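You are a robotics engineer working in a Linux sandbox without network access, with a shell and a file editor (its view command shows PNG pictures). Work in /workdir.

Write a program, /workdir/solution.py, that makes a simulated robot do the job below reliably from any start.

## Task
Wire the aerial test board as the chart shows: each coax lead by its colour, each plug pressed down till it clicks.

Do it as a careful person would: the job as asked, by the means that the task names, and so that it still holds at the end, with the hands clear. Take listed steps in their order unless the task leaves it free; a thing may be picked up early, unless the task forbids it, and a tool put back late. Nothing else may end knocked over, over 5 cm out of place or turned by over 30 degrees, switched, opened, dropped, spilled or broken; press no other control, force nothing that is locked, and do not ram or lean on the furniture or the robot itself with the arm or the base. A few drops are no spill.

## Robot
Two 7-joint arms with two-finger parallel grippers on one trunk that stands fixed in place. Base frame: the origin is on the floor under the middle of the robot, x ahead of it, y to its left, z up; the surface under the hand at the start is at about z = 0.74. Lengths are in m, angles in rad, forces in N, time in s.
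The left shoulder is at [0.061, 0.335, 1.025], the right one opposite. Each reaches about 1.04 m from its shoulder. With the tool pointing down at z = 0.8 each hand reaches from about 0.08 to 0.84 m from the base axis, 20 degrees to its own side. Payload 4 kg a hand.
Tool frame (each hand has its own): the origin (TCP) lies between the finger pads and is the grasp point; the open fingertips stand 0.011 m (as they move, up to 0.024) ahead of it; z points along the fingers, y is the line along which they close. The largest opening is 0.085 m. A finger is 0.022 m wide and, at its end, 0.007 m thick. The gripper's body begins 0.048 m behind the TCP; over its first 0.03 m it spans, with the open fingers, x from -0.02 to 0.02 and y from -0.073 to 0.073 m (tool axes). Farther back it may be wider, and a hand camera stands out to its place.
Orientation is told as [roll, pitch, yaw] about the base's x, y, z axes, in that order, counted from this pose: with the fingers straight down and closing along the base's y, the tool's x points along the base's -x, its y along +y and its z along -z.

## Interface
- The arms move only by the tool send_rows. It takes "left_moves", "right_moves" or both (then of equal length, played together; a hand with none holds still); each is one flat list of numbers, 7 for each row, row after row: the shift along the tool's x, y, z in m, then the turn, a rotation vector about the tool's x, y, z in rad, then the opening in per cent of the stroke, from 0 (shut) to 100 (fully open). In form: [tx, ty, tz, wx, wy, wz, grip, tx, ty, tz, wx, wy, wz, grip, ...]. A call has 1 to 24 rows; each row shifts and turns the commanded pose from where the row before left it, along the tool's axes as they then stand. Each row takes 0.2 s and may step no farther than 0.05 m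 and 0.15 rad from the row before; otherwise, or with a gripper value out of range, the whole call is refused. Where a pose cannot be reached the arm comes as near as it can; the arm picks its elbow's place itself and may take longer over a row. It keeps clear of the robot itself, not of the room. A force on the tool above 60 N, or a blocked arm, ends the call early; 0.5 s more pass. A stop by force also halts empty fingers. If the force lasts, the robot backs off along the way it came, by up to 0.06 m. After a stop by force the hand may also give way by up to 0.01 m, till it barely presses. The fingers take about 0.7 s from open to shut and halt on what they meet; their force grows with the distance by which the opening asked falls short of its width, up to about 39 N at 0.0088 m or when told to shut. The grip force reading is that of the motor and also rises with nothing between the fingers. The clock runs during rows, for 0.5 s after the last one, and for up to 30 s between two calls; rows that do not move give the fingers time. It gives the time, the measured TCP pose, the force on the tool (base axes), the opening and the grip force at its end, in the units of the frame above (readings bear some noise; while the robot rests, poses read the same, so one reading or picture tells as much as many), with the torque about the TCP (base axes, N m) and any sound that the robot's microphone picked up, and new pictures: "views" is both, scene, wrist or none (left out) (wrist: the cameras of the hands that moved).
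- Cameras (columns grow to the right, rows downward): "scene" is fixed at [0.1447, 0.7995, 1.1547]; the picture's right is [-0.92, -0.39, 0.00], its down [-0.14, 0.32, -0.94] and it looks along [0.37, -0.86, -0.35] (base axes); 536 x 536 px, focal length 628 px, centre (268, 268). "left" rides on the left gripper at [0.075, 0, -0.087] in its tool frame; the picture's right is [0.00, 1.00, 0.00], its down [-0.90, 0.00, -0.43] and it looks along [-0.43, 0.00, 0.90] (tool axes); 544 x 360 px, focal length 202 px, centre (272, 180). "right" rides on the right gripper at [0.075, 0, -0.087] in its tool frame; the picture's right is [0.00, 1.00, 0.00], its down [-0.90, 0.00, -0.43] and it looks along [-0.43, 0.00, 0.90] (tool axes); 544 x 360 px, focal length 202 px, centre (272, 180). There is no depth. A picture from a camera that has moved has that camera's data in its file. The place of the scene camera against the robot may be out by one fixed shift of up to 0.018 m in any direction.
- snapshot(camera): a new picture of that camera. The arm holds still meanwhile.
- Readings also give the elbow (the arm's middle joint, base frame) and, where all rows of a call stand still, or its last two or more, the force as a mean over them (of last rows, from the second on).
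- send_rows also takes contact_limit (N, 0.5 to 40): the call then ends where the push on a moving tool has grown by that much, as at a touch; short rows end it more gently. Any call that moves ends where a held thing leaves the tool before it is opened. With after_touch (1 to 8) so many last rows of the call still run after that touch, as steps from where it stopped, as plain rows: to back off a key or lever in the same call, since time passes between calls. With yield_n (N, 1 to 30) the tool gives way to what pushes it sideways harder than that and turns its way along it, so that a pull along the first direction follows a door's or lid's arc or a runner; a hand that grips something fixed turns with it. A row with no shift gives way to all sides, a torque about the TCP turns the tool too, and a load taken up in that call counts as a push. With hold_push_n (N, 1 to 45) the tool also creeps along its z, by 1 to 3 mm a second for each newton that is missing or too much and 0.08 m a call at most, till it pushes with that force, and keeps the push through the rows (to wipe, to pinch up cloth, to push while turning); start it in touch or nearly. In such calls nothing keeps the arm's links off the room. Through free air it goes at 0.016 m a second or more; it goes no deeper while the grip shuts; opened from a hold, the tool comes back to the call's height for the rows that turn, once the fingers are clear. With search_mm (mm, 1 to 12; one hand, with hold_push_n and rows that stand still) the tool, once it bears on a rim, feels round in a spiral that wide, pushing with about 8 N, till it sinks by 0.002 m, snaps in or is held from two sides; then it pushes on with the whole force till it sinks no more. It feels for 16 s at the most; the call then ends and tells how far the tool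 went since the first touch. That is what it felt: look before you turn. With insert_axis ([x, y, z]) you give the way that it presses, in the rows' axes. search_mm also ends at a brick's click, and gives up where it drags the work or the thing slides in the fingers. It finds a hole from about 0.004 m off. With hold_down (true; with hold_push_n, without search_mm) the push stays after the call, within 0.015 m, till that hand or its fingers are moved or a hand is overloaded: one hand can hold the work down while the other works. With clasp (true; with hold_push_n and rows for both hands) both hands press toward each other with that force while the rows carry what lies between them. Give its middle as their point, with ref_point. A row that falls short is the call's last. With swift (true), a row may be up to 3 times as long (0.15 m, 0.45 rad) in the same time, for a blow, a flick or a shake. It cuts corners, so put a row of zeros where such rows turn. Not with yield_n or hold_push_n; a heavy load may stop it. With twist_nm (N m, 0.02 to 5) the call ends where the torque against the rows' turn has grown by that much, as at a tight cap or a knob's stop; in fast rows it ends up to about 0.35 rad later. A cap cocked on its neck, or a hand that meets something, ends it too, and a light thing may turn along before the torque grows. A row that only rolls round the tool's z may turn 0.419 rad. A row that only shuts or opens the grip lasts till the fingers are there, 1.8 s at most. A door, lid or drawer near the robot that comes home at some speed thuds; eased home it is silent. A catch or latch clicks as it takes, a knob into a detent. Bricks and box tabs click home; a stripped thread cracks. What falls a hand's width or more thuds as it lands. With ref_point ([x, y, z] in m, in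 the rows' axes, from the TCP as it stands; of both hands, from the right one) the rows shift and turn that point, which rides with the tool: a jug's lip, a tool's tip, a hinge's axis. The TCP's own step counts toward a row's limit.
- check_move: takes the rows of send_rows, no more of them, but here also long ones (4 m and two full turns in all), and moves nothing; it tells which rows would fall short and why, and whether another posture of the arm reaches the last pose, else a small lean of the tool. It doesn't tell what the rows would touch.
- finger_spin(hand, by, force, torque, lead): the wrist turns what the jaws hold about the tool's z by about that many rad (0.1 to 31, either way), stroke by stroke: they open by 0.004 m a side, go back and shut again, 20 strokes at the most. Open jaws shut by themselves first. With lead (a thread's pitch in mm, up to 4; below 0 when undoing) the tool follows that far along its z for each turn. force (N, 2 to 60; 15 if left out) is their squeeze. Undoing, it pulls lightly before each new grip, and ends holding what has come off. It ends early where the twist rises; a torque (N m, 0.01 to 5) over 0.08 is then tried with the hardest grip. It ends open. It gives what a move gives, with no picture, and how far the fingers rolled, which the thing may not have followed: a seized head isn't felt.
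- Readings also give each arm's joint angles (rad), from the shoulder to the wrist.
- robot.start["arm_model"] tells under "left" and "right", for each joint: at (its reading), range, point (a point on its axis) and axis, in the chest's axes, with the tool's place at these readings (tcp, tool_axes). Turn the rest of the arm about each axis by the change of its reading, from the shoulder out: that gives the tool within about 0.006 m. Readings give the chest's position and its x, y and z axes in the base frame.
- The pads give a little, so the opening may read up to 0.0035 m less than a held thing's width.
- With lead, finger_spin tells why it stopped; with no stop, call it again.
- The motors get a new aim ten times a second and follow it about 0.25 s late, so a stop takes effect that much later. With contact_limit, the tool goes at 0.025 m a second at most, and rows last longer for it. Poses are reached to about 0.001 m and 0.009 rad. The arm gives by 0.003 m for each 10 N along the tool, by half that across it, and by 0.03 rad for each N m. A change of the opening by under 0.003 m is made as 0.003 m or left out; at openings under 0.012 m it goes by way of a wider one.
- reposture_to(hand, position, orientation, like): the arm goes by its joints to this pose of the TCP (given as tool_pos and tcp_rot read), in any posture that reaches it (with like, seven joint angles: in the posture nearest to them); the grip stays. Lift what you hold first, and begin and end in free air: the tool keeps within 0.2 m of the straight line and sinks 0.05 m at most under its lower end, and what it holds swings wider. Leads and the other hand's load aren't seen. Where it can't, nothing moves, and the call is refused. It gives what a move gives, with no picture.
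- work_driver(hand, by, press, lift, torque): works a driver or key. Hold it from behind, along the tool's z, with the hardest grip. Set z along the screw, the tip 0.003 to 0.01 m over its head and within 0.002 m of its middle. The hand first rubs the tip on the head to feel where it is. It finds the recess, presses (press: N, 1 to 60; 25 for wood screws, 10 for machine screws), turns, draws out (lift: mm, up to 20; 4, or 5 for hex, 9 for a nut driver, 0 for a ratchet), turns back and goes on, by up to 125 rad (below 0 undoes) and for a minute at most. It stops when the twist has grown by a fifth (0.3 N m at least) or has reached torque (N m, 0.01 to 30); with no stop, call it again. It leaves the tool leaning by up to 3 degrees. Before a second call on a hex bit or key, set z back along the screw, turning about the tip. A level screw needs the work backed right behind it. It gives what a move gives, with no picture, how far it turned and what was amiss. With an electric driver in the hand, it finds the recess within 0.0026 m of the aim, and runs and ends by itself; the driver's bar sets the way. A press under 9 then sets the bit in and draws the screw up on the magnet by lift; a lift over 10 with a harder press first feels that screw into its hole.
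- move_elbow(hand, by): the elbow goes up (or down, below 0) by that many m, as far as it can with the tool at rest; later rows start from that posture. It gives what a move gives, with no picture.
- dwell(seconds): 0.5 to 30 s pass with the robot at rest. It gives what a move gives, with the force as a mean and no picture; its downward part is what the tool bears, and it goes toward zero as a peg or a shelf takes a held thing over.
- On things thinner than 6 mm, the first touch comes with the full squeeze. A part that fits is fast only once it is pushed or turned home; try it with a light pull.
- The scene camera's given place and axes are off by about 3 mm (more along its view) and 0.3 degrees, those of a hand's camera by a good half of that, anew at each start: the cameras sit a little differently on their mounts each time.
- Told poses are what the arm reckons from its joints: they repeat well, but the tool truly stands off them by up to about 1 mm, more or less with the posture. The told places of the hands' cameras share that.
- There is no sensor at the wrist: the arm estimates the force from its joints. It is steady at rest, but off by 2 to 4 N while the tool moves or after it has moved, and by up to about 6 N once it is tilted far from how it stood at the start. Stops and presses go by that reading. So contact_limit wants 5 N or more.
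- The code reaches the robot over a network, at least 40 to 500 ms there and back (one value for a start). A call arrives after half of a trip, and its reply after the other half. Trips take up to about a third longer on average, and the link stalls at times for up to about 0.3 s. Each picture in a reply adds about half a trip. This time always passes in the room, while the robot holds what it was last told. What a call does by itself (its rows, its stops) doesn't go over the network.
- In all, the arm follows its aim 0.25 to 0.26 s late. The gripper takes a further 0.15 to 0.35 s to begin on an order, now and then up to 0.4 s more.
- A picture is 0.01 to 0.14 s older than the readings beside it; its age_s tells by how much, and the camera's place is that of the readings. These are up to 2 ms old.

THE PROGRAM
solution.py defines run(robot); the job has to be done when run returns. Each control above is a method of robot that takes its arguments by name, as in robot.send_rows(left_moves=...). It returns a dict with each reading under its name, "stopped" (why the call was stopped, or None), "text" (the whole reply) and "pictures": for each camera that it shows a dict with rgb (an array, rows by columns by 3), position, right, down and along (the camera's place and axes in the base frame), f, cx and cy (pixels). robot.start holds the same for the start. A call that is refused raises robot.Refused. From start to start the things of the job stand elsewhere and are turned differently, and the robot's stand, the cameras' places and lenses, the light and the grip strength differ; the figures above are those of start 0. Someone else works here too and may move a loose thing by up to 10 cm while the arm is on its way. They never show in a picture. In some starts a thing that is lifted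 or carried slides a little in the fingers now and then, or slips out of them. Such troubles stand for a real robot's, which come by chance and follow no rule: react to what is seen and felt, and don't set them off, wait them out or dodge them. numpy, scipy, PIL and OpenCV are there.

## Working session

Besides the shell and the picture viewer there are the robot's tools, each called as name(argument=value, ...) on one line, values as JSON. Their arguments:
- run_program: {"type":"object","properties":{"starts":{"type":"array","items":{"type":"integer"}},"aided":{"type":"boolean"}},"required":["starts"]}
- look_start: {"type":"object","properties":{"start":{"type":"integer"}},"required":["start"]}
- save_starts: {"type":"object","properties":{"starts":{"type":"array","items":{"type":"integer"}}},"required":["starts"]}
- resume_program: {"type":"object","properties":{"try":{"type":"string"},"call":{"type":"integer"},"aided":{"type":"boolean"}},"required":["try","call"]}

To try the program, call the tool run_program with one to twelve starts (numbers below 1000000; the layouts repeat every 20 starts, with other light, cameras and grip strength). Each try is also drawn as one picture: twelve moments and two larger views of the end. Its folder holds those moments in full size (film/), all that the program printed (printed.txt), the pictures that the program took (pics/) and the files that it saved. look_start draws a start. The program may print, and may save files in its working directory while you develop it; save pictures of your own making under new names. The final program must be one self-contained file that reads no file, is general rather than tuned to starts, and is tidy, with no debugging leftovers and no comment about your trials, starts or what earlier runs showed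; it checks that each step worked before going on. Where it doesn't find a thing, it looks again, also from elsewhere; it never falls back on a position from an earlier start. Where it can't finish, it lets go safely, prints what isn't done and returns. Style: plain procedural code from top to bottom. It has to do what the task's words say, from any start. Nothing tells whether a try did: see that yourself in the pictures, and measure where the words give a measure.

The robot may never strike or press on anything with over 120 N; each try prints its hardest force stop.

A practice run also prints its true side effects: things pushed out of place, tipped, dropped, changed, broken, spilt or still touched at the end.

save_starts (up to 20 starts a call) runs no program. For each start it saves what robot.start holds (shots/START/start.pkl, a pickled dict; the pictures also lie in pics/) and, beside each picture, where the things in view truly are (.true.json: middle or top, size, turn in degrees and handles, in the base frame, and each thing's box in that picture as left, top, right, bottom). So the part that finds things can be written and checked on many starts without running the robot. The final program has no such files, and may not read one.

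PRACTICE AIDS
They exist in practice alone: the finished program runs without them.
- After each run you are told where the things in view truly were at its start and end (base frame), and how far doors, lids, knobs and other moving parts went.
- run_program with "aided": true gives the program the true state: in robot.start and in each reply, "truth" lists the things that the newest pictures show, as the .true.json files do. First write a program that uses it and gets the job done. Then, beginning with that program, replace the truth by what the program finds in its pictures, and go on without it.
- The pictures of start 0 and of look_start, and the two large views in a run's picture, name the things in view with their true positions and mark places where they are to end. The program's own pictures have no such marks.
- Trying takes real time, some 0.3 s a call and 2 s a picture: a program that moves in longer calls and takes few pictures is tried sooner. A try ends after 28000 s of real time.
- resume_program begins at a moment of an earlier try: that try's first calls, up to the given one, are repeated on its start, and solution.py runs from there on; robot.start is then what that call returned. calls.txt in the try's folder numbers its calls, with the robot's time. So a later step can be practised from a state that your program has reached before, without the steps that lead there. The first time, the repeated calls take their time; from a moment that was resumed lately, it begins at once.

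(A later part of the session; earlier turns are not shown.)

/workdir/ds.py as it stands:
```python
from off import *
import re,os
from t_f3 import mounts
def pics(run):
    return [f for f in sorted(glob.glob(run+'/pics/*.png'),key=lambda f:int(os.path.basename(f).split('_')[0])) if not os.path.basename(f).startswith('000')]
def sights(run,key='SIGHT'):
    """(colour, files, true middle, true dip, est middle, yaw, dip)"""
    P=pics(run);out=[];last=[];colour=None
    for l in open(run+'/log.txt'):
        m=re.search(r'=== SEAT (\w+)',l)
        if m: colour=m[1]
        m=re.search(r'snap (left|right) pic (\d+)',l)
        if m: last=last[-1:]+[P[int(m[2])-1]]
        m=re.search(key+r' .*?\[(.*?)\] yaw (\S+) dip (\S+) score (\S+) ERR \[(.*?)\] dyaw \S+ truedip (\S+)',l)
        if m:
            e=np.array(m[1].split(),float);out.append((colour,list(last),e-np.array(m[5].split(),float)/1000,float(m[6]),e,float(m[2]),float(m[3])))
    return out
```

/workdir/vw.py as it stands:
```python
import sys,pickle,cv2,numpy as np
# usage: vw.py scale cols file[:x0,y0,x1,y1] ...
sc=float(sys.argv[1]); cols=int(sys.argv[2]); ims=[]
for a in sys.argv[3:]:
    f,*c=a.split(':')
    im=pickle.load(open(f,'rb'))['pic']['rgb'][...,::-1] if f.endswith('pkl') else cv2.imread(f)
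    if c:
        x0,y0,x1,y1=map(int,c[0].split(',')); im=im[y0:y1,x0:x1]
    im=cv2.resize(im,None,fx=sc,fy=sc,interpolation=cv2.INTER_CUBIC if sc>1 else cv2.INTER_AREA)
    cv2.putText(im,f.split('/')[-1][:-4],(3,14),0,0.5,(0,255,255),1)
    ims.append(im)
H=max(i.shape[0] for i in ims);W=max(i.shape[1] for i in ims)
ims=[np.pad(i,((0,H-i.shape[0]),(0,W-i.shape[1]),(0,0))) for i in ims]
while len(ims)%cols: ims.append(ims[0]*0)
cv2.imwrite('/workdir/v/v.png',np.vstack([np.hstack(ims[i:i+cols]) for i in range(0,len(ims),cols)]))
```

```bash
cd /workdir; sed -n 351,700p src/d_job.py; cat dev.py x1.py
```

```text
def sight_plug(job, colour, plan):
    """Measure the chosen plug again from close by, from both sides of it."""
    hover, views = grasp_stance(plan.plug, plan.lean, plan.side, HOVER), []
    for aside in (0.04, -0.04):
        stance = shifted(hover, aside * heading(plan.side + np.pi / 2))
        if clearance(job, plan.hand, carried(np.vstack([HAND_BALLS, finger_balls(STROKE)]), *pose_of(stance))) < 0.008:
            stance = hover
        move(job, plan.hand, stance, STROKE)
        views.append(snapshot(job, plan.hand))
    axis = plan.plug.axis
    plug = fit_plug(views, [bench_mask(job, view, colour) for view in views], plan.plug.middle,
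                    [(bearing(axis), -np.arcsin(axis[2]))])
    if not plug or plug.score < 0.6 or np.linalg.norm(plug.middle - plan.plug.middle) > 0.012 or plug.axis @ axis < 0.9:
        raise RuntimeError("the plug no longer lies where it was seen")
    plan.plug = plug
    if -plug.axis[2] < np.sin(STEEP):
        plan.side += wrap(grasp_yaws(plug)[0] - plan.side)


def make_room(job, plan, grasp):
    """Straddle the cord behind a plug and open the fingers, to push aside what lies against it."""
    behind = shifted(grasp, 0.029 * heading(plan.side))
    if clearance(job, plan.hand, carried(np.vstack([HAND_BALLS, finger_balls(0.06)]), *pose_of(behind))) > 0:
        move(job, plan.hand, shifted(grasp, 0.03 * UP), plan.gap)
        move(job, plan.hand, shifted(behind, 0.02 * UP), 0.014, still=3)
        move(job, plan.hand, behind, 0.014, contact_limit=8)
        set_fingers(job, plan.hand, 0.06, 5)
        move(job, plan.hand, shifted(behind, 0.03 * UP), 0.06)


def pick_up(job, plan):
    """From over the plug, grip it and lift it a little: off the table, or out of its socket."""
    hand, grasp, source = plan.hand, grasp_stance(plan.plug, plan.lean, plan.side), plan.plug.socket
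    move(job, hand, grasp_stance(plan.plug, plan.lean, plan.side, HOVER - 0.01), plan.gap, still=2)
    move(job, hand, grasp_stance(plan.plug, plan.lean, plan.side, 0.02), plan.gap)
    if not move(job, hand, grasp, plan.gap, contact_limit=10):
        if source is None:
            make_room(job, plan, grasp)
        raise RuntimeError("something was in the fingers' way")
    set_fingers(job, hand, 0, 6)
    if not holds_plug(job, hand):
        raise RuntimeError("the plug was not gripped cleanly")
    pops = job.pops
    move(job, hand, shifted(grasp, 0.04 * UP), 0, step=0.008)
    if source and (job.pops > pops or holds_plug(job, hand)):
        job.seated.discard(source)
        job.home.discard(source)
    if not holds_plug(job, hand):
        raise RuntimeError("the plug slipped out of the fingers")


def slide_in_hand(job, colour, plan):
    """How far the held plug has slid toward its tip, as far as the hand's camera can tell."""
    if not holds_plug(job, plan.hand):
        raise RuntimeError("the plug slipped out of the fingers")
    view, (position, axes) = snapshot(job, plan.hand), measured_pose(job, plan.hand)
    upright = holding(plan.lean, np.zeros(3), np.pi / 2, 0)
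    into_hand = axes @ pose_of(upright)[1].T
    shift, score = plug_shift(view, colour, position + into_hand @ (PLUG_MIDDLE * UP - upright[:3]), into_hand @ -UP)
    if score < 0.2:
        return 0
    if not -0.008 < shift < 0.012:
        raise RuntimeError("the plug does not sit rightly in the fingers")
    return shift


def push_down(job, hand, depth, force):
    """Go straight down, slowly, till the push has grown by this force.  Returns the hand's height."""
    move(job, hand, shifted(aimed_stance(job, hand), -depth * UP), 0, step=0.0015, contact_limit=force)
    job.aims[hand] = measured_pose(job, hand)
    return job.aims[hand][0][2]


def lean_down(job, hand, shifts, gap, **options):
    """Make these shifts while the hand bears straight down.  Returns the hand's height."""
    axes = job.aims[hand][1]
    rows = [[*(shift @ axes), 0, 0, 0, 100 * gap / STROKE] for shift in shifts]
    take_note(job, hand, job.robot.send_rows(**{hand + "_moves": np.ravel(rows).tolist()}, insert_axis=(-UP @ axes).tolist(), **options), None)
    job.aims[hand] = measured_pose(job, hand)
    return job.aims[hand][0][2]


def place_hand(job, hand, stance):
    """Go to a stance close by, wherever the last push has left the hand."""
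    if not swing(job, hand, pose_of(stance), joints(job, hand)):
        move(job, hand, stance, job.reply[hand + "_finger_gap"] * (not holds_plug(job, hand)))


def at_neck(job, name, lean, yaw):
    """The stance with the fingers' lowest edge at the neck of a plug that stands unclicked in a socket."""
    pitch = lean - np.pi / 2
    return np.r_[socket_top(job, name) + NECK_HEIGHT * UP - tool_axes(0, pitch, yaw) @ (FINGER_CORNER * [-1, 1, 1]), pitch, yaw]


def height_in_socket(job, hand, colour, name):
    """How far over its seat the hand's camera sees a plug in a socket, or None."""
    shift, score = plug_shift(snapshot(job, hand), colour, seated_middle(job, name) + CATCH * UP, -UP)
    return CATCH - shift if score > 0.45 else None


def push_by_neck(job, hand, name, neck, ahead):
    """Bear on the shoulder of a plug that has stuck askew, leaning so far ahead, and sway it till it stands straight and clicks."""
    clicks = job.clicks
    place_hand(job, hand, shifted(neck, ahead * heading(neck[4])))
    if set_fingers(job, hand, 0, 6) < 0.012:
        height = lean_down(job, hand, np.zeros((5, 3)), 0, hold_push_n=23)
        for sway in np.copysign(1, ahead) * np.array(SWAYS):
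            for _ in range(8):
                way = neck[:3] + turned(UP, neck[4]) @ np.r_[sway, 0] - job.aims[hand][0]
                way[2] = 0
                if (job.clicks > clicks or height < neck[2] - 0.013 or np.linalg.norm(way) < 0.001
                        or job.reply[hand + "_ft_force"] @ unit(way) < -9):
                    break
                height = lean_down(job, hand, np.outer([0.001, 0.001, 0], unit(way)), 0, hold_push_n=23)
        lean_down(job, hand, np.zeros((2, 3)), 0.012, hold_push_n=6)
    if job.clicks > clicks:
        job.home.add(name)


def push_by_barrel(job, hand, stance):
    """Push a held plug that has entered its socket.  The arm gives way forward under the push, so the hand leans back."""
    clicks = job.clicks
    for ahead in PUSH_OFFSETS:
        height = job.aims[hand][0][2]
        if job.clicks == clicks and height > stance[2] - 0.014:
            place_hand(job, hand, np.r_[(stance[:3] + ahead * heading(stance[4]))[:2], height, stance[3:]])
            push_down(job, hand, height - stance[2] + 0.028, 25)


def press_home(job, colour, plan):
    """Put the held plug into its socket, by feel if need be, and push till it clicks."""
    hand, clicks = plan.hand, job.clicks
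    for width in (3, 5, 8):
        place_hand(job, hand, shifted(plan.goal, 0.018 * UP))
        rim = shifted(plan.goal, slide_in_hand(job, colour, plan) * UP)
        move(job, hand, shifted(rim, 0.005 * UP), 0, step=0.005, contact_limit=8)
        if push_down(job, hand, 0.018, 8) > rim[2] - 0.0035:
            lean_down(job, hand, np.zeros((5, 3)), 0, hold_push_n=9, search_mm=width)
        found = job.aims[hand][0] - rim[:3]
        if found[2] < -0.002 and np.linalg.norm(found[:2]) < 0.008 and job.clicks == clicks:
            push_by_barrel(job, hand, shifted(rim, found * [0.4, 0.4, 0]))
            if job.clicks == clicks and found[2] < -0.0035 and np.linalg.norm(found[:2]) < 0.0035:
                if (height_in_socket(job, hand, colour, plan.socket) or 0) < CATCH + 0.003:
                    break
        if job.clicks > clicks:
            break
        move(job, hand, shifted(aimed_stance(job, hand), 0.02 * UP), 0, step=0.008)
    else:
        raise RuntimeError("the plug did not go into its socket")
    job.seated.add(plan.socket)
    job.bends[plan.socket] = plan.goal[4] + plan.bend
    if job.clicks > clicks:
        job.home.add(plan.socket)
    else:
        ahead = np.clip((job.aims[hand][0] - plan.goal[:3]) @ heading(plan.goal[4]) + 0.0015, -0.004, 0.005)
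        set_fingers(job, hand, 0.023, 5)
        push_by_neck(job, hand, plan.socket, at_neck(job, plan.socket, plan.lean, plan.goal[4]), ahead)


def press_again(job, colour, name, chance):
    """Look closely at a plug that stands in its socket unclicked, and push it down."""
    costs = [(cost + chance(), hand, lean, yaw) for hand in HANDS for lean in LEANS for yaw, cost in
             zip(YAWS, seat_costs(without(job, name), hand, lean, name))]
    for cost, hand, lean, yaw in sorted(costs)[:20]:
        neck = at_neck(job, name, lean, yaw)
        postures = route_postures(job, hand, route([drawn_back(neck, HOVER), neck]), False)
        if np.isfinite(cost) and postures is not None:
            break
    else:
        raise RuntimeError(f"no hand reaches the plug in {name}")
    take_turn(job, hand)
    travel(job, hand, drawn_back(neck, HOVER), postures[0])
    try:
        move(job, hand, drawn_back(neck, HOVER - 0.01), 0.032, still=2)
        move(job, hand, neck, 0.032, contact_limit=8)
        seen = height_in_socket(job, hand, colour, name)
        if seen is None or seen > 2.5 * CATCH:
            job.seated.remove(name)
        else:
            push_by_neck(job, hand, name, neck, 0.001)
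    finally:
        let_go(job, hand, 0.032)
    if name not in job.home:
        raise RuntimeError(f"the plug in {name} did not click")


def put_down(job, plan, corners):
    """Lay a held plug on the table again: a first plug on the landing place, a second where it lay."""
    here = aimed_stance(job, plan.hand)
    nearest = np.argmin([np.linalg.norm(corner[:3] - here[:3]) for corner in corners])
    here[4] = corners[nearest][4] + wrap(here[4] - corners[nearest][4])
    way = corners[nearest::-1]
    if plan.landing is not None:
        way = [corners[nearest], corners[-2], holding(plan.lean, plan.landing + (0.04 + PLUG_RADIUS) * UP, 0, corners[-1][4])]
    follow(job, plan.hand, [here] + way)
    move(job, plan.hand, shifted(way[-1], -0.038 * UP), 0, contact_limit=8)


def carry_out(job, colour, plan):
    """Go to the planned plug, grip it, bring it to its goal and leave it there."""
    take_turn(job, plan.hand)
    travel(job, plan.hand, high_over(plan), plan.posture)
    if plan.plug.socket is None:
        job.hints[colour] = [np.r_[plan.plug.middle[:2], TABLE]]
        sight_plug(job, colour, plan)
    corners = carry_corners(job, plan)
    try:
        pick_up(job, plan)
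        follow(job, plan.hand, corners)
        if plan.landing is not None:
            job.landed[colour].append(plan.landing)
            job.hints[colour] = [np.r_[(0.6 * plan.landing + 0.4 * plan.goal[:3])[:2], TABLE]]
        if plan.socket:
            press_home(job, colour, plan)
        else:
            move(job, plan.hand, shifted(plan.goal, 0.002 * UP), 0, contact_limit=8)
    except RuntimeError:
        if holds_plug(job, plan.hand):
            put_down(job, plan, corners)
        job.hints[colour] = [np.r_[job.aims[plan.hand][0][:2], TABLE]] + job.hints[colour]
        raise
    finally:
        let_go(job, plan.hand, plan.gap)


def seat_again(job, colour, name, clutter, chance):
    """Draw the plug out of a socket and seat it afresh; a loose second plug is set down anew on the way."""
    plug = SimpleNamespace(middle=seated_middle(job, name) + CATCH * (name not in job.home) * UP, axis=-UP, score=1.0, socket=name)
    plan = choose_plan(without(job, name), colour, [plug], socket_goals(without(job, name), colour, clutter, chance), clutter, chance)
    if plan is None:
        raise RuntimeError(f"no hand can take the plug in {name}")
    carry_out(job, colour, plan)


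def advance_lead(job, colour, stuck, chance):
    """Seat one more plug of a lead.  If there is no way to, or if that has failed again and again, lay the lead anew."""
    anchors = [name for name in job.wiring[colour] if name in job.seated]
    for name in set(anchors) - job.home:
        return seat_again(job, colour, name, {}, chance) if stuck else press_again(job, colour, name, chance)
    plugs, clutter = survey(job, colour, 4 if anchors else 10)
    plan = plugs and not stuck and choose_plan(job, colour, plugs, socket_goals(job, colour, clutter, chance), clutter, chance)
    if not plan and anchors:
        return seat_again(job, colour, anchors[0], clutter, chance)
    if not plugs:
        raise RuntimeError("no loose plug was found")
    plan = plan or choose_plan(job, colour, plugs, table_goals(job, colour, clutter), clutter, chance)
    if not plan:
        raise RuntimeError("no hand can take a plug")
    carry_out(job, colour, plan)


def apparent_heights(job):
    """How far over their seats the plugs are seen, from both sides and from above.  Plugs that are gone are left out."""
    views, heights = [], {}
    for side in (1, -1, 0):
        for u, pitch in ((-0.13, -0.55), (-0.11, -0.4), (-0.09, -0.2)) if side else ((-0.03, 0),):
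            eye = to_base(job.board, (u, 0.16 * side, 0.19 if side else 0.36))
            try:
                views.append((side, look(job, HANDS[side < 0], eye, pitch, job.board[2] - 0.5 * side)))
                break
            except RuntimeError:
                continue
    for colour, ends in job.wiring.items():
        for name in job.seated.intersection(ends):
            fits = [(side, *plug_shift(view, colour, seated_middle(job, name), -UP)) for side, view in views]
            if any(score > 0.45 for _, _, score in fits) or all(socket_pixel(view, socket_top(job, name)) is None for _, view in views):
                heights[name] = np.mean([-shift for side, shift, score in fits if side and score > 0.6] or CATCH / 2)
    return heights


def take_stock(job):
    """Each click is a plug gone home and each pop one come out.  After a pop, look which plug it was."""
    if len(job.home) > job.clicks - job.pops:
        heights = apparent_heights(job)
        job.seated, job.home = set(heights), job.home.intersection(heights)
        while len(job.home) > max(0, job.clicks - job.pops):
            job.doubted.append(max(job.home, key=lambda name: heights[name] - CATCH * job.doubted.count(name)))
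            job.home.remove(job.doubted[-1])
    if len(job.seated) == job.clicks - job.pops:
        job.home = set(job.seated)


def unwired(job, colour):
    return [name for name in job.wiring[colour] if name not in job.home]


def wire_lead(job, colour, dice):
    failures = 0
    for attempt in range(9):
        take_stock(job)
        if not unwired(job, colour):
            return
        try:
            advance_lead(job, colour, failures % 3 == 2, lambda: 0.7 * max(0, attempt - 1) * dice.random())
            failures = 0
        except RuntimeError as trouble:
            print(f"{colour} lead: {trouble}")
            failures += 1


def lead_order(job):
    """From right to left, first the leads to the back row, then those that arch over them along the front row."""
    places = {colour: np.array([SOCKETS[name] for name in ends]) for colour, ends in job.wiring.items()}
    return sorted(places, key=lambda colour: (-places[colour][:, 0].max(), places[colour][:, 1].min()))


def wire_board(job):
    dice = np.random.default_rng(0)
    for _ in range(4):
        for colour in lead_order(job):
            wire_lead(job, colour, dice)
        clear_hands(job)
        take_stock(job)
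        if len(job.home) == len(SOCKETS):
            return


def clear_hands(job):
    for hand in HANDS:
        try:
            rest(job, hand)
        except RuntimeError as trouble:
            print(trouble)


def run(robot):
    job = SimpleNamespace(robot=robot, reply=robot.start, clicks=0, pops=0, seated=set(), home=set(), doubted=[],
                          wiring={}, hints={}, bends={}, landed={colour: [] for colour in HUES},
                          arms={hand: arm_model(robot.start, hand) for hand in HANDS},
                          mounts={hand: np.zeros(6) for hand in HANDS},
                          board=np.array([0.45, 0.0, 0.0]), chart=np.array([0.65, 0.0, 0.0]))
    job.aims = {hand: measured_pose(job, hand) for hand in HANDS}
    job.idle = {hand: arm_balls(job.arms[hand], joints(job, hand)[None])[0] for hand in HANDS}
    try:
        views = find_board(job)
        read_chart(job)
        job.hints = {colour: plug_spots(job, views, colour) for colour in HUES}
        wire_board(job)
    except RuntimeError as trouble:
        print(f"stopped: {trouble}")
    clear_hands(job)
    missing = [f"{colour} to {name}" for colour in job.wiring for name in unwired(job, colour)]
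    if missing or not job.wiring:
        print("not done:", ", ".join(missing) or "no lead is wired")
    else:
        print("done: all leads are wired as the chart shows, and every plug has clicked")


# ================================================================ DEV HOOKS
import time as _time, pickle as _pickle, traceback as _tb
np.set_printoptions(precision=4, suppress=True, linewidth=200)
_LOG = open('log.txt', 'w')
_S = SimpleNamespace(t=0, n=0, pic=0, job=None, plan=None, truth=[], t0=_time.time(), colour=None)
WATCH = False
def log(*a): print(f'[{_S.t:6.1f} #{_S.n}]', *a, file=_LOG, flush=True)
def _tp(colour):
    return [(np.array(t['centre']), t['yaw'] - 90, 90 - t['tilt']) for t in _S.truth if t['name'] == colour + ' coax plug']
def _fmt(p): return f'{p.middle} yaw {np.degrees(np.arctan2(p.axis[1], p.axis[0])):.0f} dip {-np.degrees(np.arcsin(p.axis[2])):.0f} score {p.score:.2f}'
def _err(p, colour):
    T = _tp(colour)
    if not T: return ''
    c, y, d = min(T, key=lambda t: np.linalg.norm(t[0] - p.middle))
    return f' ERR {np.round((p.middle - c) * 1000, 1)} dyaw {np.degrees(wrap(np.arctan2(p.axis[1], p.axis[0]) - np.radians(y))):.0f} truedip {d}'
class _Proxy:
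    def __init__(s, robot): s._r = robot; s.start = robot.start; s.Refused = robot.Refused
    def __getattr__(s, name):
        def call(**k):
            try: r = getattr(s._r, name)(**k)
            except s.Refused as e: log('REFUSED', name, e); raise
            _S.n += 1; _S.t = r.get('time_s', _S.t)
            if r.get('pictures'):
                _S.truth = r.get('truth', []); _S.pic += 1
            extra = [l for l in r['text'].split('\n') if l and not l.startswith(('left_', 'right_', 'chest', 'time_s')) and 'joints allow' not in l]
            h = k.get('hand') or ('left' if 'left_moves' in k else 'right')
            if name == 'snapshot': log('   snap', k['camera'], 'pic', _S.pic, [l for l in extra if 'heard' in l])
            else:
                dq = np.abs(np.array(r[h + '_joint angles']) - k['like']).max() if 'like' in k else 0
                log('  ', name[:4], h[0], r[h + '_tool_pos'], np.degrees(r[h + '_tcp_rot']).round(), 'F', r[h + '_ft_force'], 'gap', r[h + '_finger_gap'], 'G', r[h + '_grasp_force'], f'dq{dq:.2f}' if dq > .2 else '', ' | '.join(extra)[:400], 'Q', np.round(r[h + '_joint angles'], 2))
            return r
        return call
def _wrapf(name, before=None, after=None):
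    f = globals()[name]
    def g(*a, **k):
        if before: before(*a, **k)
        r = f(*a, **k)
        if after: after(r, *a, **k)
        return r
    globals()[name] = g
def _inhand(job, hand, cam):
    cam and listen(job, job.robot.snapshot(camera=cam)); p, R = measured_pose(job, hand); plan = _S.plan
    st = grasp_stance(plan.plug, plan.lean, plan.side); want = (plan.plug.middle - st[:3]) @ pose_of(st)[1]
    for c, y, d in _tp(_S.colour):
        if np.linalg.norm(c - p) < 0.04: log('INHAND off', np.round(((c - p) @ R - want) * 1000, 1), 'dip', d, 'want %.0f' % np.degrees(plan.lean - tool_angles(R)[1]))
        else: log('OTHER', c, 'rel', (c - p) @ turned(UP, tool_angles(R)[2]), 'yaw', y, 'dip', d)
def _a_board(r, job): _S.job = job; log('BOARD', job.board, job.mounts)
_wrapf('find_board', after=_a_board)
_wrapf('fit_board', after=lambda r, *a: log('fit_board', r[0], r[2]))
_wrapf('match_chart', after=lambda r, *a: log('match_chart', r, [t for t in _S.truth if 'chart' in t['name']]))
_wrapf('find_plugs', after=lambda r, job, v, c: [log('FOUND', c, _fmt(p) + _err(p, c)) for p in r] or log('FOUND none', c, _tp(c)))
def _b_seat(job, colour, *a):
    _S.colour = colour; _pickle.dump(({k: v for k, v in vars(job).items() if k != 'robot'}, _S.n), open(f'state_{_S.n}.pkl', 'wb')); log('=== SEAT', colour, 'real %.0f' % (_time.time() - _S.t0))
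_wrapf('advance_lead', before=_b_seat)
def _a_plan(p, job, *a):
    _S.plan = p
    if not p: return log('PLAN NONE')
    log('PLAN', p.hand, p.socket, 'tilt', p.tilt, 'cost %.1f lean %.0f gyaw %.0f yaw %.0f gap %.3f' % (p.cost, *np.degrees([p.lean, p.side, p.goal[4]]), p.gap), 'land', p.landing if p.landing is None else p.landing[:2], 'plug', p.plug.middle, 'sense', p.sense, 'bend %.0f' % np.degrees(wrap(p.bend)), 'top', socket_top(job, p.socket)[:2] if p.socket else '')
_wrapf('choose_plan', after=_a_plan)
_wrapf('seat_again', before=lambda job, c, n, *a: log('AGAIN', c, n))
_wrapf('sight_plug', after=lambda r, job, c, plan: log('SIGHT', _fmt(plan.plug) + _err(plan.plug, c)))
def _a_pick(r, job, plan):
    if WATCH: _inhand(job, plan.hand, plan.hand)
_wrapf('pick_up', after=_a_pick)
def _a_swing(r, job, hand, *a):
    if WATCH > 1 and holds_plug(job, hand): _inhand(job, hand, 'scene')
_wrapf('swing', after=_a_swing)
def _a_slide(r, job, c, plan): log('SLIDE %.1f' % (r * 1000)); _inhand(job, plan.hand, None)
_wrapf('slide_in_hand', after=_a_slide)
_wrapf('plug_shift', after=lambda r, v, c, m, a: log('shift', _S.colour, m, np.round(r, 4)))
_wrapf('lean_down', before=lambda *a, **k: 'search_mm' in k and log('FEEL_', k))
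_wrapf('push_by_neck', before=lambda *a: log('ROCK_', a[2]))
_wrapf('press_again', before=lambda job, c, n, *a: log('REPRESS', n))
_wrapf('height_in_socket', after=lambda r, job, h, c, n: log('HEIGHT', r, 'true', [np.round(p[0] - seated_middle(job, n), 4) for p in _tp(c) if np.linalg.norm(p[0] - seated_middle(job, n)) < .03]))
_wrapf('press_home', after=lambda r, job, c, plan: log('PRESSED off', np.round((measured_pose(job, plan.hand)[0] - plan.goal[:3]) * 1000 + [0, 0, 10], 1), 'UNCLICKED' if plan.socket not in job.home else ''))
_wrapf('apparent_heights', after=lambda r, job: log('CHECKED', len(r), {k: round(float(v) * 1000, 1) for k, v in r.items() if v > .0015}))
_wrapf('make_room', before=lambda *a: log('MAKEROOM'))
_print = print
def print(*a, **k):
    if not k: log('PRINT', *a)
    _print(*a, **k)
_run = run
RESUME = None
def _resume(robot):
    state, _S.n = _pickle.load(open(RESUME, 'rb')); job = SimpleNamespace(robot=robot, **state); _S.job = job
    job.home = getattr(job, 'home', None) or job.seated - set(getattr(job, 'raised', ())); job.doubted = []; job.pops = job.clicks - len(job.home); wire_board(job); [rest(job, h) for h in HANDS]; print('left', [unwired(job, c) for c in job.wiring])
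def run(robot):
    try: (_resume if RESUME else _run)(_Proxy(robot))
    except Exception: log(_tb.format_exc()); raise
    finally: log('END real %.0f' % (_time.time() - _S.t0))
WATCH = 1
_S.bad = 0
MAXBAD = 5
def _count(*a):
    _S.bad += 1
    if _S.bad > MAXBAD: log('GIVE UP'); raise SystemExit
_wrapf('seat_again', before=_count)
_p2 = print
def print(*a, **k):
    _p2(*a, **k)
    if not k: _count()
```

```bash
cd /workdir; cat c.sh pic.py pp.py t_y.py; grep -E "SEAT|FOUND|PLAN|PRINT|AGAIN|SIGHT|PRESSED|MAKEROOM" runs/029_start30/log.txt | cut -c1-230
```

```text
#!/bin/bash
# c.sh run from to [grep-filter]
awk -v a=$2 -v b=$3 '{ if (match($0,/#[0-9]+\]/)) n=substr($0,RSTART+1,RLENGTH-2)+0; if (n>=a && n<=b) print }' /workdir/runs/$1/log.txt | grep -E "${4:-.}" | grep -v "snap [a-z]* pic [0-9]* \[\]" | sed -E 's/^\[ *[0-9.]+ (#[0-9]+)\]/\1/; s/ Q \[.*//; s/stopped in row [0-9]+ \([a-z ]*\): the force on the tool changed[^|]*/STOP/; s/send ([lr]) /\1 /; s/ G [0-9.]*//; s/array//g; s/ +/ /g; s/-0\. /0 /g' | cut -c1-${W:-170}
import sys,os,re
from ds import pics
# pic.py scale cols run:call[:crop] ... -> the last picture at or before a call
fs=[]
for a in sys.argv[3:]:
    run,call,*crop=a.split(':');P=pics('runs/'+run);k=None
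    for l in open(f'runs/{run}/log.txt'):
        m=re.search(r'#(\d+)\].*snap \w+ pic (\d+)',l)
        if m and int(m[1])<=int(call): k=int(m[2])
    fs.append(':'.join([P[k-1]]+crop))
os.system(f'python3 vw.py {sys.argv[1]} {sys.argv[2]} '+' '.join(fs))
import sys,re,glob,numpy as np
# per-plug summary: pp.py run... ; one line per advance_lead
SH={'amplifier ':'amp','earth block ':'ear','splitter ':'spl','source ':'src','meter ':'met'}
def arr(s): return np.array(s.split(),float)
W=lambda a:(a+180)%360-180
ONLYBAD='-b' in sys.argv
for a in [x for x in sys.argv[1:] if x[0]!='-']:
  for f in sorted(glob.glob(f'runs/{a}*/log.txt')):
    print('##',f.split('/')[1]);txt=open(f).read();prev=None
    for blk in re.split(r'(?=\[ *[\d.]+ #\d+\] === SEAT)',txt)[1:]:
        m=re.match(r'\[ *[\d.]+ #(\d+)\] === SEAT (\w+)',blk);out=[f'#{m[1]} {m[2][:3]}'];c=m[2];bad=False
        n=len(re.findall(r'FOUND',blk));first=True
        for l in blk.split('\n'):
            if (m:=re.search(r'FOUND none',l)): out.append('-')
            elif (m:=re.search(r'FOUND \w+ \[(.*?)\] yaw (\S+) dip (\S+)',l)):
                if prev and prev[0]==c and first:
                    d=arr(m[1])[:2]-prev[1];out.append('[r%.2f b%+.0f t%+.0f d%s]'%(np.hypot(*d),W(np.degrees(np.arctan2(d[1],d[0]))-prev[2]),W(float(m[2])-prev[2]),m[3]));first=False
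            elif 'PLAN NONE' in l: out.append('NONE');bad=True
            elif (m:=re.search(r'PLAN (\w)\w+ (.*?) tilt (\S+) cost (\S+) lean (\S+) gyaw (\S+) yaw (\S+) gap \S+ land (None|\[.*?\]).*bend (\S+) top ?(?:\[(.*?)\])?',l)):
                s=m[2]
                for k,v in SH.items(): s=s.replace(k,v)
                o=f'{m[1].upper()} {s.replace(" ","")} c{m[4]} {m[5]}/{m[6]}>{m[7]}';prev=None;o+={'1':'+','-1':'-'}.get(re.search(r'sense (\S+)',l+' sense 0')[1],'')
                if m[8]!='None' and m[10]:
                    d=arr(m[8][1:-1])-arr(m[10]);b=np.degrees(np.arctan2(d[1],d[0]));o+=' land%.0f nat%+.0f'%(b,W(float(m[7])+float(m[9])-b));prev=(c,arr(m[10]),b)
                out.append(o)
            elif 'AGAIN' in l: out.append('AGAIN');bad=True
            elif (m:=re.search(r'SLIDE (\S+)',l)):
                if abs(float(m[1]))>3: out.append('s'+m[1])
            elif 'MAKEROOM' in l: out.append('ROOM')
            elif 'FEEL_' in l: out.append('F')
            elif 'ROCK_' in l: out.append('R')
            elif (m:=re.search(r'PRESSED off \[(.*?)\]',l)): out.append('UNCL' if 'UNCL' in l else 'OK%.0f'%arr(m[1])[2]);bad|='UNCL' in l
            elif 'REPRESS' in l: out.append(l[l.index('REPRESS'):]);bad=True
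            elif (m:=re.search(r'PRINT (?:\w+ lead: )?(?:the )?(.*)',l)): out.append('!'+m[1][:32]);bad=True
            elif 'CHECKED' in l: out.append(l[l.index('CHECKED'):][:60])
            elif 'REFUSED' in l: out+=['REF']*(out[-1]!='REF');bad=True
            elif (m:=re.search(r'#(\d+)\].*(pop|thud|Error|left the tool|above 60|blocked)',l)): out.append(m[2]+'#'+m[1]);bad=True
        if bad or not ONLYBAD: print(' '.join(out))
from core import *
import core,pickle,re,sys
from ds import *
import ds
np.set_printoptions(precision=3,suppress=True,linewidth=170)
def views_of(run,calls):
    P=pics('runs/'+run);out=[]
    L=open(f'runs/{run}/log.txt').read()
    for c in calls:
        m=re.search(rf'#{c}\].*snap (\w+) pic (\d+)',L);out.append((m[1],P[int(m[2])-1]))
    return out
def state(run,n): return SimpleNamespace(**pickle.load(open(f'runs/{run}/state_{n}.pkl','rb'))[0])
if __name__=='__main__':
    job=state('023_start1',157)
    for calls in ((183,185),(187,189)):
        V=[view(f,job.mounts) for h,f in views_of('023_start1',calls)]
        for v in V:
            for p in ([0.354,0.335,0.749],[0.355,0.292,0.749]):
                c,r=np.rint(project(v,np.array(p))).astype(int);s=np.s_[r-4:r+5,c-4:c+5]
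                print(c,r,[np.percentile(x[s],[10,50,90]).round(2) for x in (v.hue,v.saturation,v.brightness,bench_mask(job,v,'yellow'))])
        print([(p.middle,p.score) for p in find_plugs(job,V,'yellow')])
        cv2.imwrite('v/m%d.png'%calls[0],np.hstack([bench_mask(job,v,'yellow') for v in V])*255)
[  44.2 #22] === SEAT purple real 21
[  52.4 #27] FOUND purple [ 0.3562 -0.3367  0.7475] yaw 162 dip -0 score 0.90 ERR [-0.8  0.3  0.5] dyaw -0 truedip 0
[  52.4 #27] FOUND purple [ 0.3697 -0.295   0.7475] yaw 162 dip -0 score 0.89 ERR [-1.3  0.   0.5] dyaw -0 truedip 0
[  52.4 #27] PLAN right splitter OUT 2 tilt 0 cost 2.4 lean 38 gyaw -18 yaw -45 gap 0.032 land [ 0.3934 -0.4678] plug [ 0.3697 -0.295   0.7475] sense 0 bend -90 top [ 0.4691 -0.2348]
[  60.9 #32] SIGHT [ 0.3689 -0.2945  0.7475] yaw 162 dip -0 score 0.90 ERR [-2.1  0.5  0.5] dyaw 0 truedip 0
[  98.5 #51] PRESSED off [ 1.2 -2.  -1.1] 
[ 105.5 #55] === SEAT purple real 66
[ 117.2 #62] FOUND purple [ 0.4628 -0.3506  0.7579] yaw -160 dip 36 score 0.89 ERR [-2.2 -0.6 -0.1] dyaw -8 truedip 37
[ 117.2 #62] PLAN right meter B tilt 0 cost 3.3 lean 45 gyaw 20 yaw 120 gap 0.032 land None plug [ 0.4628 -0.3506  0.7579] sense 1 bend 90 top [ 0.5991 -0.1427]
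[ 132.7 #69] SIGHT [ 0.4634 -0.3502  0.7578] yaw -160 dip 36 score 0.91 ERR [-1.6 -0.2 -0.2] dyaw -8 truedip 37
[ 177.1 #85] PRESSED off [ 0.2  0.7 -2. ] 
[ 184.1 #89] === SEAT blue real 116
[ 191.6 #94] FOUND blue [ 0.5635 -0.4345  0.7475] yaw -166 dip -0 score 0.90 ERR [0.5 1.5 0.5] dyaw -0 truedip 0
[ 191.6 #94] FOUND blue [ 0.5744 -0.477   0.7475] yaw -167 dip -0 score 0.90 ERR [0.4 1.  0.5] dyaw -1 truedip 0
[ 191.6 #94] PLAN right splitter OUT 1 tilt 0 cost 6.5 lean 31 gyaw 14 yaw -45 gap 0.032 land [ 0.3934 -0.4218] plug [ 0.5635 -0.4345  0.7475] sense 0 bend -90 top [ 0.4691 -0.1888]
[ 216.6 #104] SIGHT [ 0.5614 -0.4351  0.7475] yaw -166 dip -0 score 0.92 ERR [-1.6  0.9  0.5] dyaw -0 truedip 0
[ 251.2 #122] PRESSED off [ 0.7 -0.8 -0.1] 
[ 257.8 #126] === SEAT blue real 161
[ 269.2 #133] FOUND blue [ 0.4472 -0.33    0.7599] yaw -143 dip 43 score 0.89 ERR [-1.8 -0.  -0.1] dyaw 2 truedip 45
[ 269.2 #133] PLAN right meter A tilt 0 cost 3.7 lean 45 gyaw 37 yaw -60 gap 0.032 land None plug [ 0.4472 -0.33    0.7599] sense -1 bend 90 top [ 0.599  -0.0927]
[ 276.6 #139] SIGHT [ 0.4471 -0.3306  0.7597] yaw -143 dip 43 score 0.91 ERR [-1.9 -0.6 -0.3] dyaw 2 truedip 45
[ 306.6 #156] PRESSED off [ 0.3  0.7 -1.1] 
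[ 313.9 #160] === SEAT yellow real 199
[ 326.2 #166] FOUND yellow [0.3389 0.1163 0.7475] yaw 172 dip -0 score 0.89 ERR [-1.1  0.3  0.5] dyaw 0 truedip 0
[ 326.2 #166] FOUND yellow [0.3447 0.1595 0.7475] yaw 172 dip -0 score 0.89 ERR [-0.3 -0.5  0.5] dyaw 0 truedip 0
[ 326.2 #166] PLAN left source OUT tilt 0 cost 2.4 lean 38 gyaw -8 yaw 30 gap 0.032 land [0.599  0.2898] plug [0.3389 0.1163 0.7475] sense 0 bend 90 top [0.599  0.0448]
[ 336.2 #171] SIGHT [0.3387 0.1163 0.7475] yaw 172 dip -0 score 0.90 ERR [-1.3  0.3  0.5] dyaw 0 truedip 0
[ 367.1 #189] PRESSED off [ 1.   0.2 -0.8] 
[ 373.8 #193] === SEAT yellow real 237
[ 384.0 #200] FOUND yellow [0.577  0.2107 0.7523] yaw 100 dip 19 score 0.89 ERR [-0.   0.7 -2.7] dyaw -61 truedip 29
[ 384.0 #200] FOUND yellow [0.6573 0.1333 0.766 ] yaw -63 dip 65 score 0.61 ERR [ 80.3 -76.7  11. ] dyaw 136 truedip 29
[ 384.0 #200] PLAN right earth block IN tilt 0 cost 2.0 lean 45 gyaw -80 yaw -45 gap 0.032 land None plug [0.577  0.2107 0.7523] sense 1 bend 90 top [ 0.469  -0.0403]
[ 404.5 #208] SIGHT [0.5747 0.209  0.7491] yaw 97 dip 7 score 0.87 ERR [-0.3  2.  -4.9] dyaw -117 truedip 25
[ 442.8 #230] PRINT yellow lead: the plug does not sit rightly in the fingers
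[ 442.8 #230] === SEAT yellow real 289
[ 459.0 #239] FOUND yellow [0.6683 0.0895 0.757 ] yaw 18 dip 19 score 0.82 ERR [-3.7  0.5  1. ] dyaw 148 truedip 31
[ 476.7 #249] FOUND none yellow [(array([0.672, 0.089, 0.756]), -130.0, 31), (array([0.6  , 0.045, 0.812]), -152.0, 90)]
[ 476.7 #249] AGAIN yellow source OUT
[ 476.7 #249] PLAN left source OUT tilt -0.4 cost 2.9 lean 45 gyaw 15 yaw 45 gap 0.032 land [0.455 0.243] plug [0.599  0.0448 0.812 ] sense 0 bend 105 top [0.599  0.0448]
[ 516.6 #268] PRESSED off [ 0.6 -0.4 -0.3] 
[ 524.0 #272] === SEAT yellow real 342
[ 534.9 #279] FOUND yellow [0.5424 0.1444 0.7545] yaw 128 dip 25 score 0.83 ERR [-0.6  0.4  0.5] dyaw -176 truedip 26
[ 534.9 #279] FOUND yellow [0.5684 0.1017 0.7962] yaw -22 dip 38 score 0.62 ERR [ 25.4 -42.3  42.2] dyaw 34 truedip 26
[ 534.9 #279] PLAN right earth block IN tilt 0 cost 4.7 lean 45 gyaw 158 yaw 300 gap 0.032 land None plug [0.5684 0.1017 0.7962] sense 1 bend -90 top [ 0.469  -0.0403]
[ 560.3 #289] PRINT yellow lead: the plug no longer lies where it was seen
[ 560.3 #289] === SEAT yellow real 364
[ 575.8 #297] FOUND yellow [0.5426 0.1435 0.7526] yaw 126 dip 12 score 0.80 ERR [-0.4 -0.5 -1.4] dyaw -178 truedip 26
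[ 575.8 #297] FOUND yellow [0.5521 0.13   0.7548] yaw 125 dip 14 score 0.72 ERR [  9.1 -14.    0.8] dyaw -179 truedip 26
[ 575.8 #297] PLAN right earth block IN tilt 0 cost 9.5 lean 31 gyaw -55 yaw -15 gap 0.023 land None plug [0.5521 0.13   0.7548] sense 1 bend 90 top [ 0.469  -0.0403]
[ 602.8 #308] PRINT yellow lead: the plug no longer lies where it was seen
[ 602.8 #308] === SEAT yellow real 384
[ 617.1 #316] FOUND yellow [0.534  0.1632 0.7499] yaw 130 dip 10 score 0.83 ERR [-1.   0.2 -1.1] dyaw 176 truedip 18
[ 617.1 #316] FOUND yellow [0.5329 0.1647 0.7631] yaw 142 dip 60 score 0.71 ERR [-2.1  1.7 12.1] dyaw -172 truedip 18
[ 617.1 #316] AGAIN yellow source OUT
[ 617.1 #316] PLAN left source OUT tilt -0.4 cost 7.3 lean 45 gyaw 45 yaw 15 gap 0.032 land [0.599  0.2898] plug [0.599  0.0448 0.812 ] sense 0 bend 105 top [0.599  0.0448]
[ 656.4 #334] PRESSED off [ 0.6 -0.1  0.2] 
[ 663.4 #338] === SEAT yellow real 417
[ 676.6 #345] FOUND yellow [0.5998 0.1636 0.7531] yaw 98 dip 15 score 0.83 ERR [-1.2  0.6 -0.9] dyaw -177 truedip 25
[ 676.6 #345] PLAN left earth block IN tilt 0 cost 9.3 lean 38 gyaw -82 yaw 45 gap 0.023 land None plug [0.5998 0.1636 0.7531] sense 1 bend 90 top [ 0.469  -0.0403]
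[ 697.1 #353] SIGHT [0.601  0.1679 0.756 ] yaw 95 dip 18 score 0.82 ERR [-1.  -5.1  4. ] dyaw 179 truedip 18
[ 712.7 #361] PRINT yellow lead: the plug was not gripped cleanly
```

```bash
cd /workdir; python3 pic.py 1.5 2 029_start30:200 029_start30:208 029_start30:279 029_start30:353; ./c.sh 029_start30 200 232
```

```text
#200 FOUND yellow [0.577 0.2107 0.7523] yaw 100 dip 19 score 0.89 ERR [0 0.7 -2.7] dyaw -61 truedip 29
#200 FOUND yellow [0.6573 0.1333 0.766 ] yaw -63 dip 65 score 0.61 ERR [ 80.3 -76.7 11. ] dyaw 136 truedip 29
#200 PLAN right earth block IN tilt 0 cost 2.0 lean 45 gyaw -80 yaw -45 gap 0.032 land None plug [0.577 0.2107 0.7523] sense 1 bend 90 top [ 0.469 -0.0403]
#201 repo l [0.5007, 0.3461, 1.1358] [-14. -3. 2.] F [-0.6, -1.3, 1.3] gap 0.085 
#202 repo l [0.2802, 0.4003, 1.1701] [0 0 0.] F [1.1, 0.1, 1.2] gap 0.085 
#203 repo r [0.4488, -0.0136, 1.1679] [ 3. -21. -27.] F [0.7, -2.5, -0.8] gap 0.0853 
#204 repo r [0.5754, 0.2176, 0.9321] [ 0. 26. -79.] F [0.1, 2.8, -1.7] gap 0.0853 
#205 r [0.6145, 0.2242, 0.8538] [ 0. 26. -79.] F [0.7, 1.9, -0.1] gap 0.0853 
#207 r [0.5361, 0.2098, 0.8535] [ 0. 26. -80.] F [0.0, 0.4, -1.9] gap 0.0853 
#208 SIGHT [0.5747 0.209 0.7491] yaw 97 dip 7 score 0.87 ERR [-0.3 2. -4.9] dyaw -117 truedip 25
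#209 r [0.5758, 0.2026, 0.8386] [ 0. 38. -83.] F [0.4, 0.8, -2.3] gap 0.0317 
#210 r [0.576, 0.1992, 0.7893] [ 0. 38. -83.] F [0.2, 2.1, -0.5] gap 0.0317 
#211 r [0.5764, 0.1977, 0.7687] [ 0. 38. -83.] F [0.5, 1.6, -0.2] gap 0.0317 
#212 r [0.5763, 0.1977, 0.7688] [ 0. 38. -83.] F [0.6, 1.7, -0.1] gap 0.0148 
#213 r [0.5765, 0.1986, 0.8091] [ 0. 38. -83.] F [-0.1, 1.7, -2.0] gap 0.0148 
#214 INHAND off [-10.6 1.4 -6.7] dip -1 want 7
#214 OTHER [0.6 0.045 0.812] rel [0.1553 0.0044 0.0029] yaw -152.0 dip 90
#215 repo r [0.5847, 0.1468, 0.8815] [ 0. 8. -83.] F [-0.1, -0.1, -0.4] gap 0.0148 
#216 repo r [0.4969, 0.049, 0.8959] [ 0. -8. -53.] F [0.6, -1.1, -1.3] gap 0.0148 
#217 repo r [0.431, -0.0021, 0.8742] [ 0 -45. -45.] F [-0.7, -3.3, 0.1] gap 0.0148 
#218 repo r [0.456, -0.0266, 0.844] [ 0. -45. -45.] F [0.6, -3.2, 2.9] gap 0.0148 
#219 repo r [0.4563, -0.0266, 0.8324] [ 0. -45. -45.] F [-0.1, -2.9, 1.5] gap 0.0148 
#220 shift yellow [ 0.4693 -0.0395 0.8184] [-0.0125 0.8788]
#221 repo r [0.4442, 0.0082, 0.879] [ 0. -38. -47.] F [0.1, -2.5, -1.7] gap 0.0148 
#222 repo r [0.497, 0.049, 0.8957] [ 0 -8. -53.] F [-2.0, -1.0, -2.0] gap 0.0148 
#223 repo r [0.5869, 0.1346, 0.8998] [ 0. 0. -83.] F [0.0, -0.6, -0.4] gap 0.0148 
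#224 repo r [0.5805, 0.1727, 0.8452] [ 0. 23. -83.] F [0.0, 1.9, -2.6] gap 0.0148 
#225 repo r [0.576, 0.1978, 0.8087] [ 0 38. -83.] F [1.2, 1.1, -2.1] gap 0.0148 
#226 r [0.5766, 0.1975, 0.7718] [ 0 38. -83.] F [-0.4, 1.2, -0.4] gap 0.0148 
#227 r [0.5766, 0.1975, 0.7718] [ 0 38. -83.] F [-0.5, 1.2, -0.3] gap 0.0324 
#228 r [0.5797, 0.1701, 0.8065] [ 0 38. -83.] F [0.7, 2.1, -3.0] gap 0.0324 
#229 r [0.5828, 0.1454, 0.8985] [ 0 38. -83.] F [0.9, 2.5, -3.7] gap 0.0324 
#230 r [0.5825, 0.1459, 0.8976] [ 0 38. -83.] F [0.4, 2.9, -3.3] gap 0.0853 
#230 PRINT yellow lead: the plug does not sit rightly in the fingers
#230 === SEAT yellow real 289
#231 repo r [0.6181, -0.0397, 1.2234] [ 48. 19. -43.] F [-0.2, 0.8, -2.2] gap 0.085 
#232 repo r [0.4757, -0.1152, 1.3753] [ 46. -33. -26.] F [2.2, -1.0, -2.0] gap 0.0853 
```

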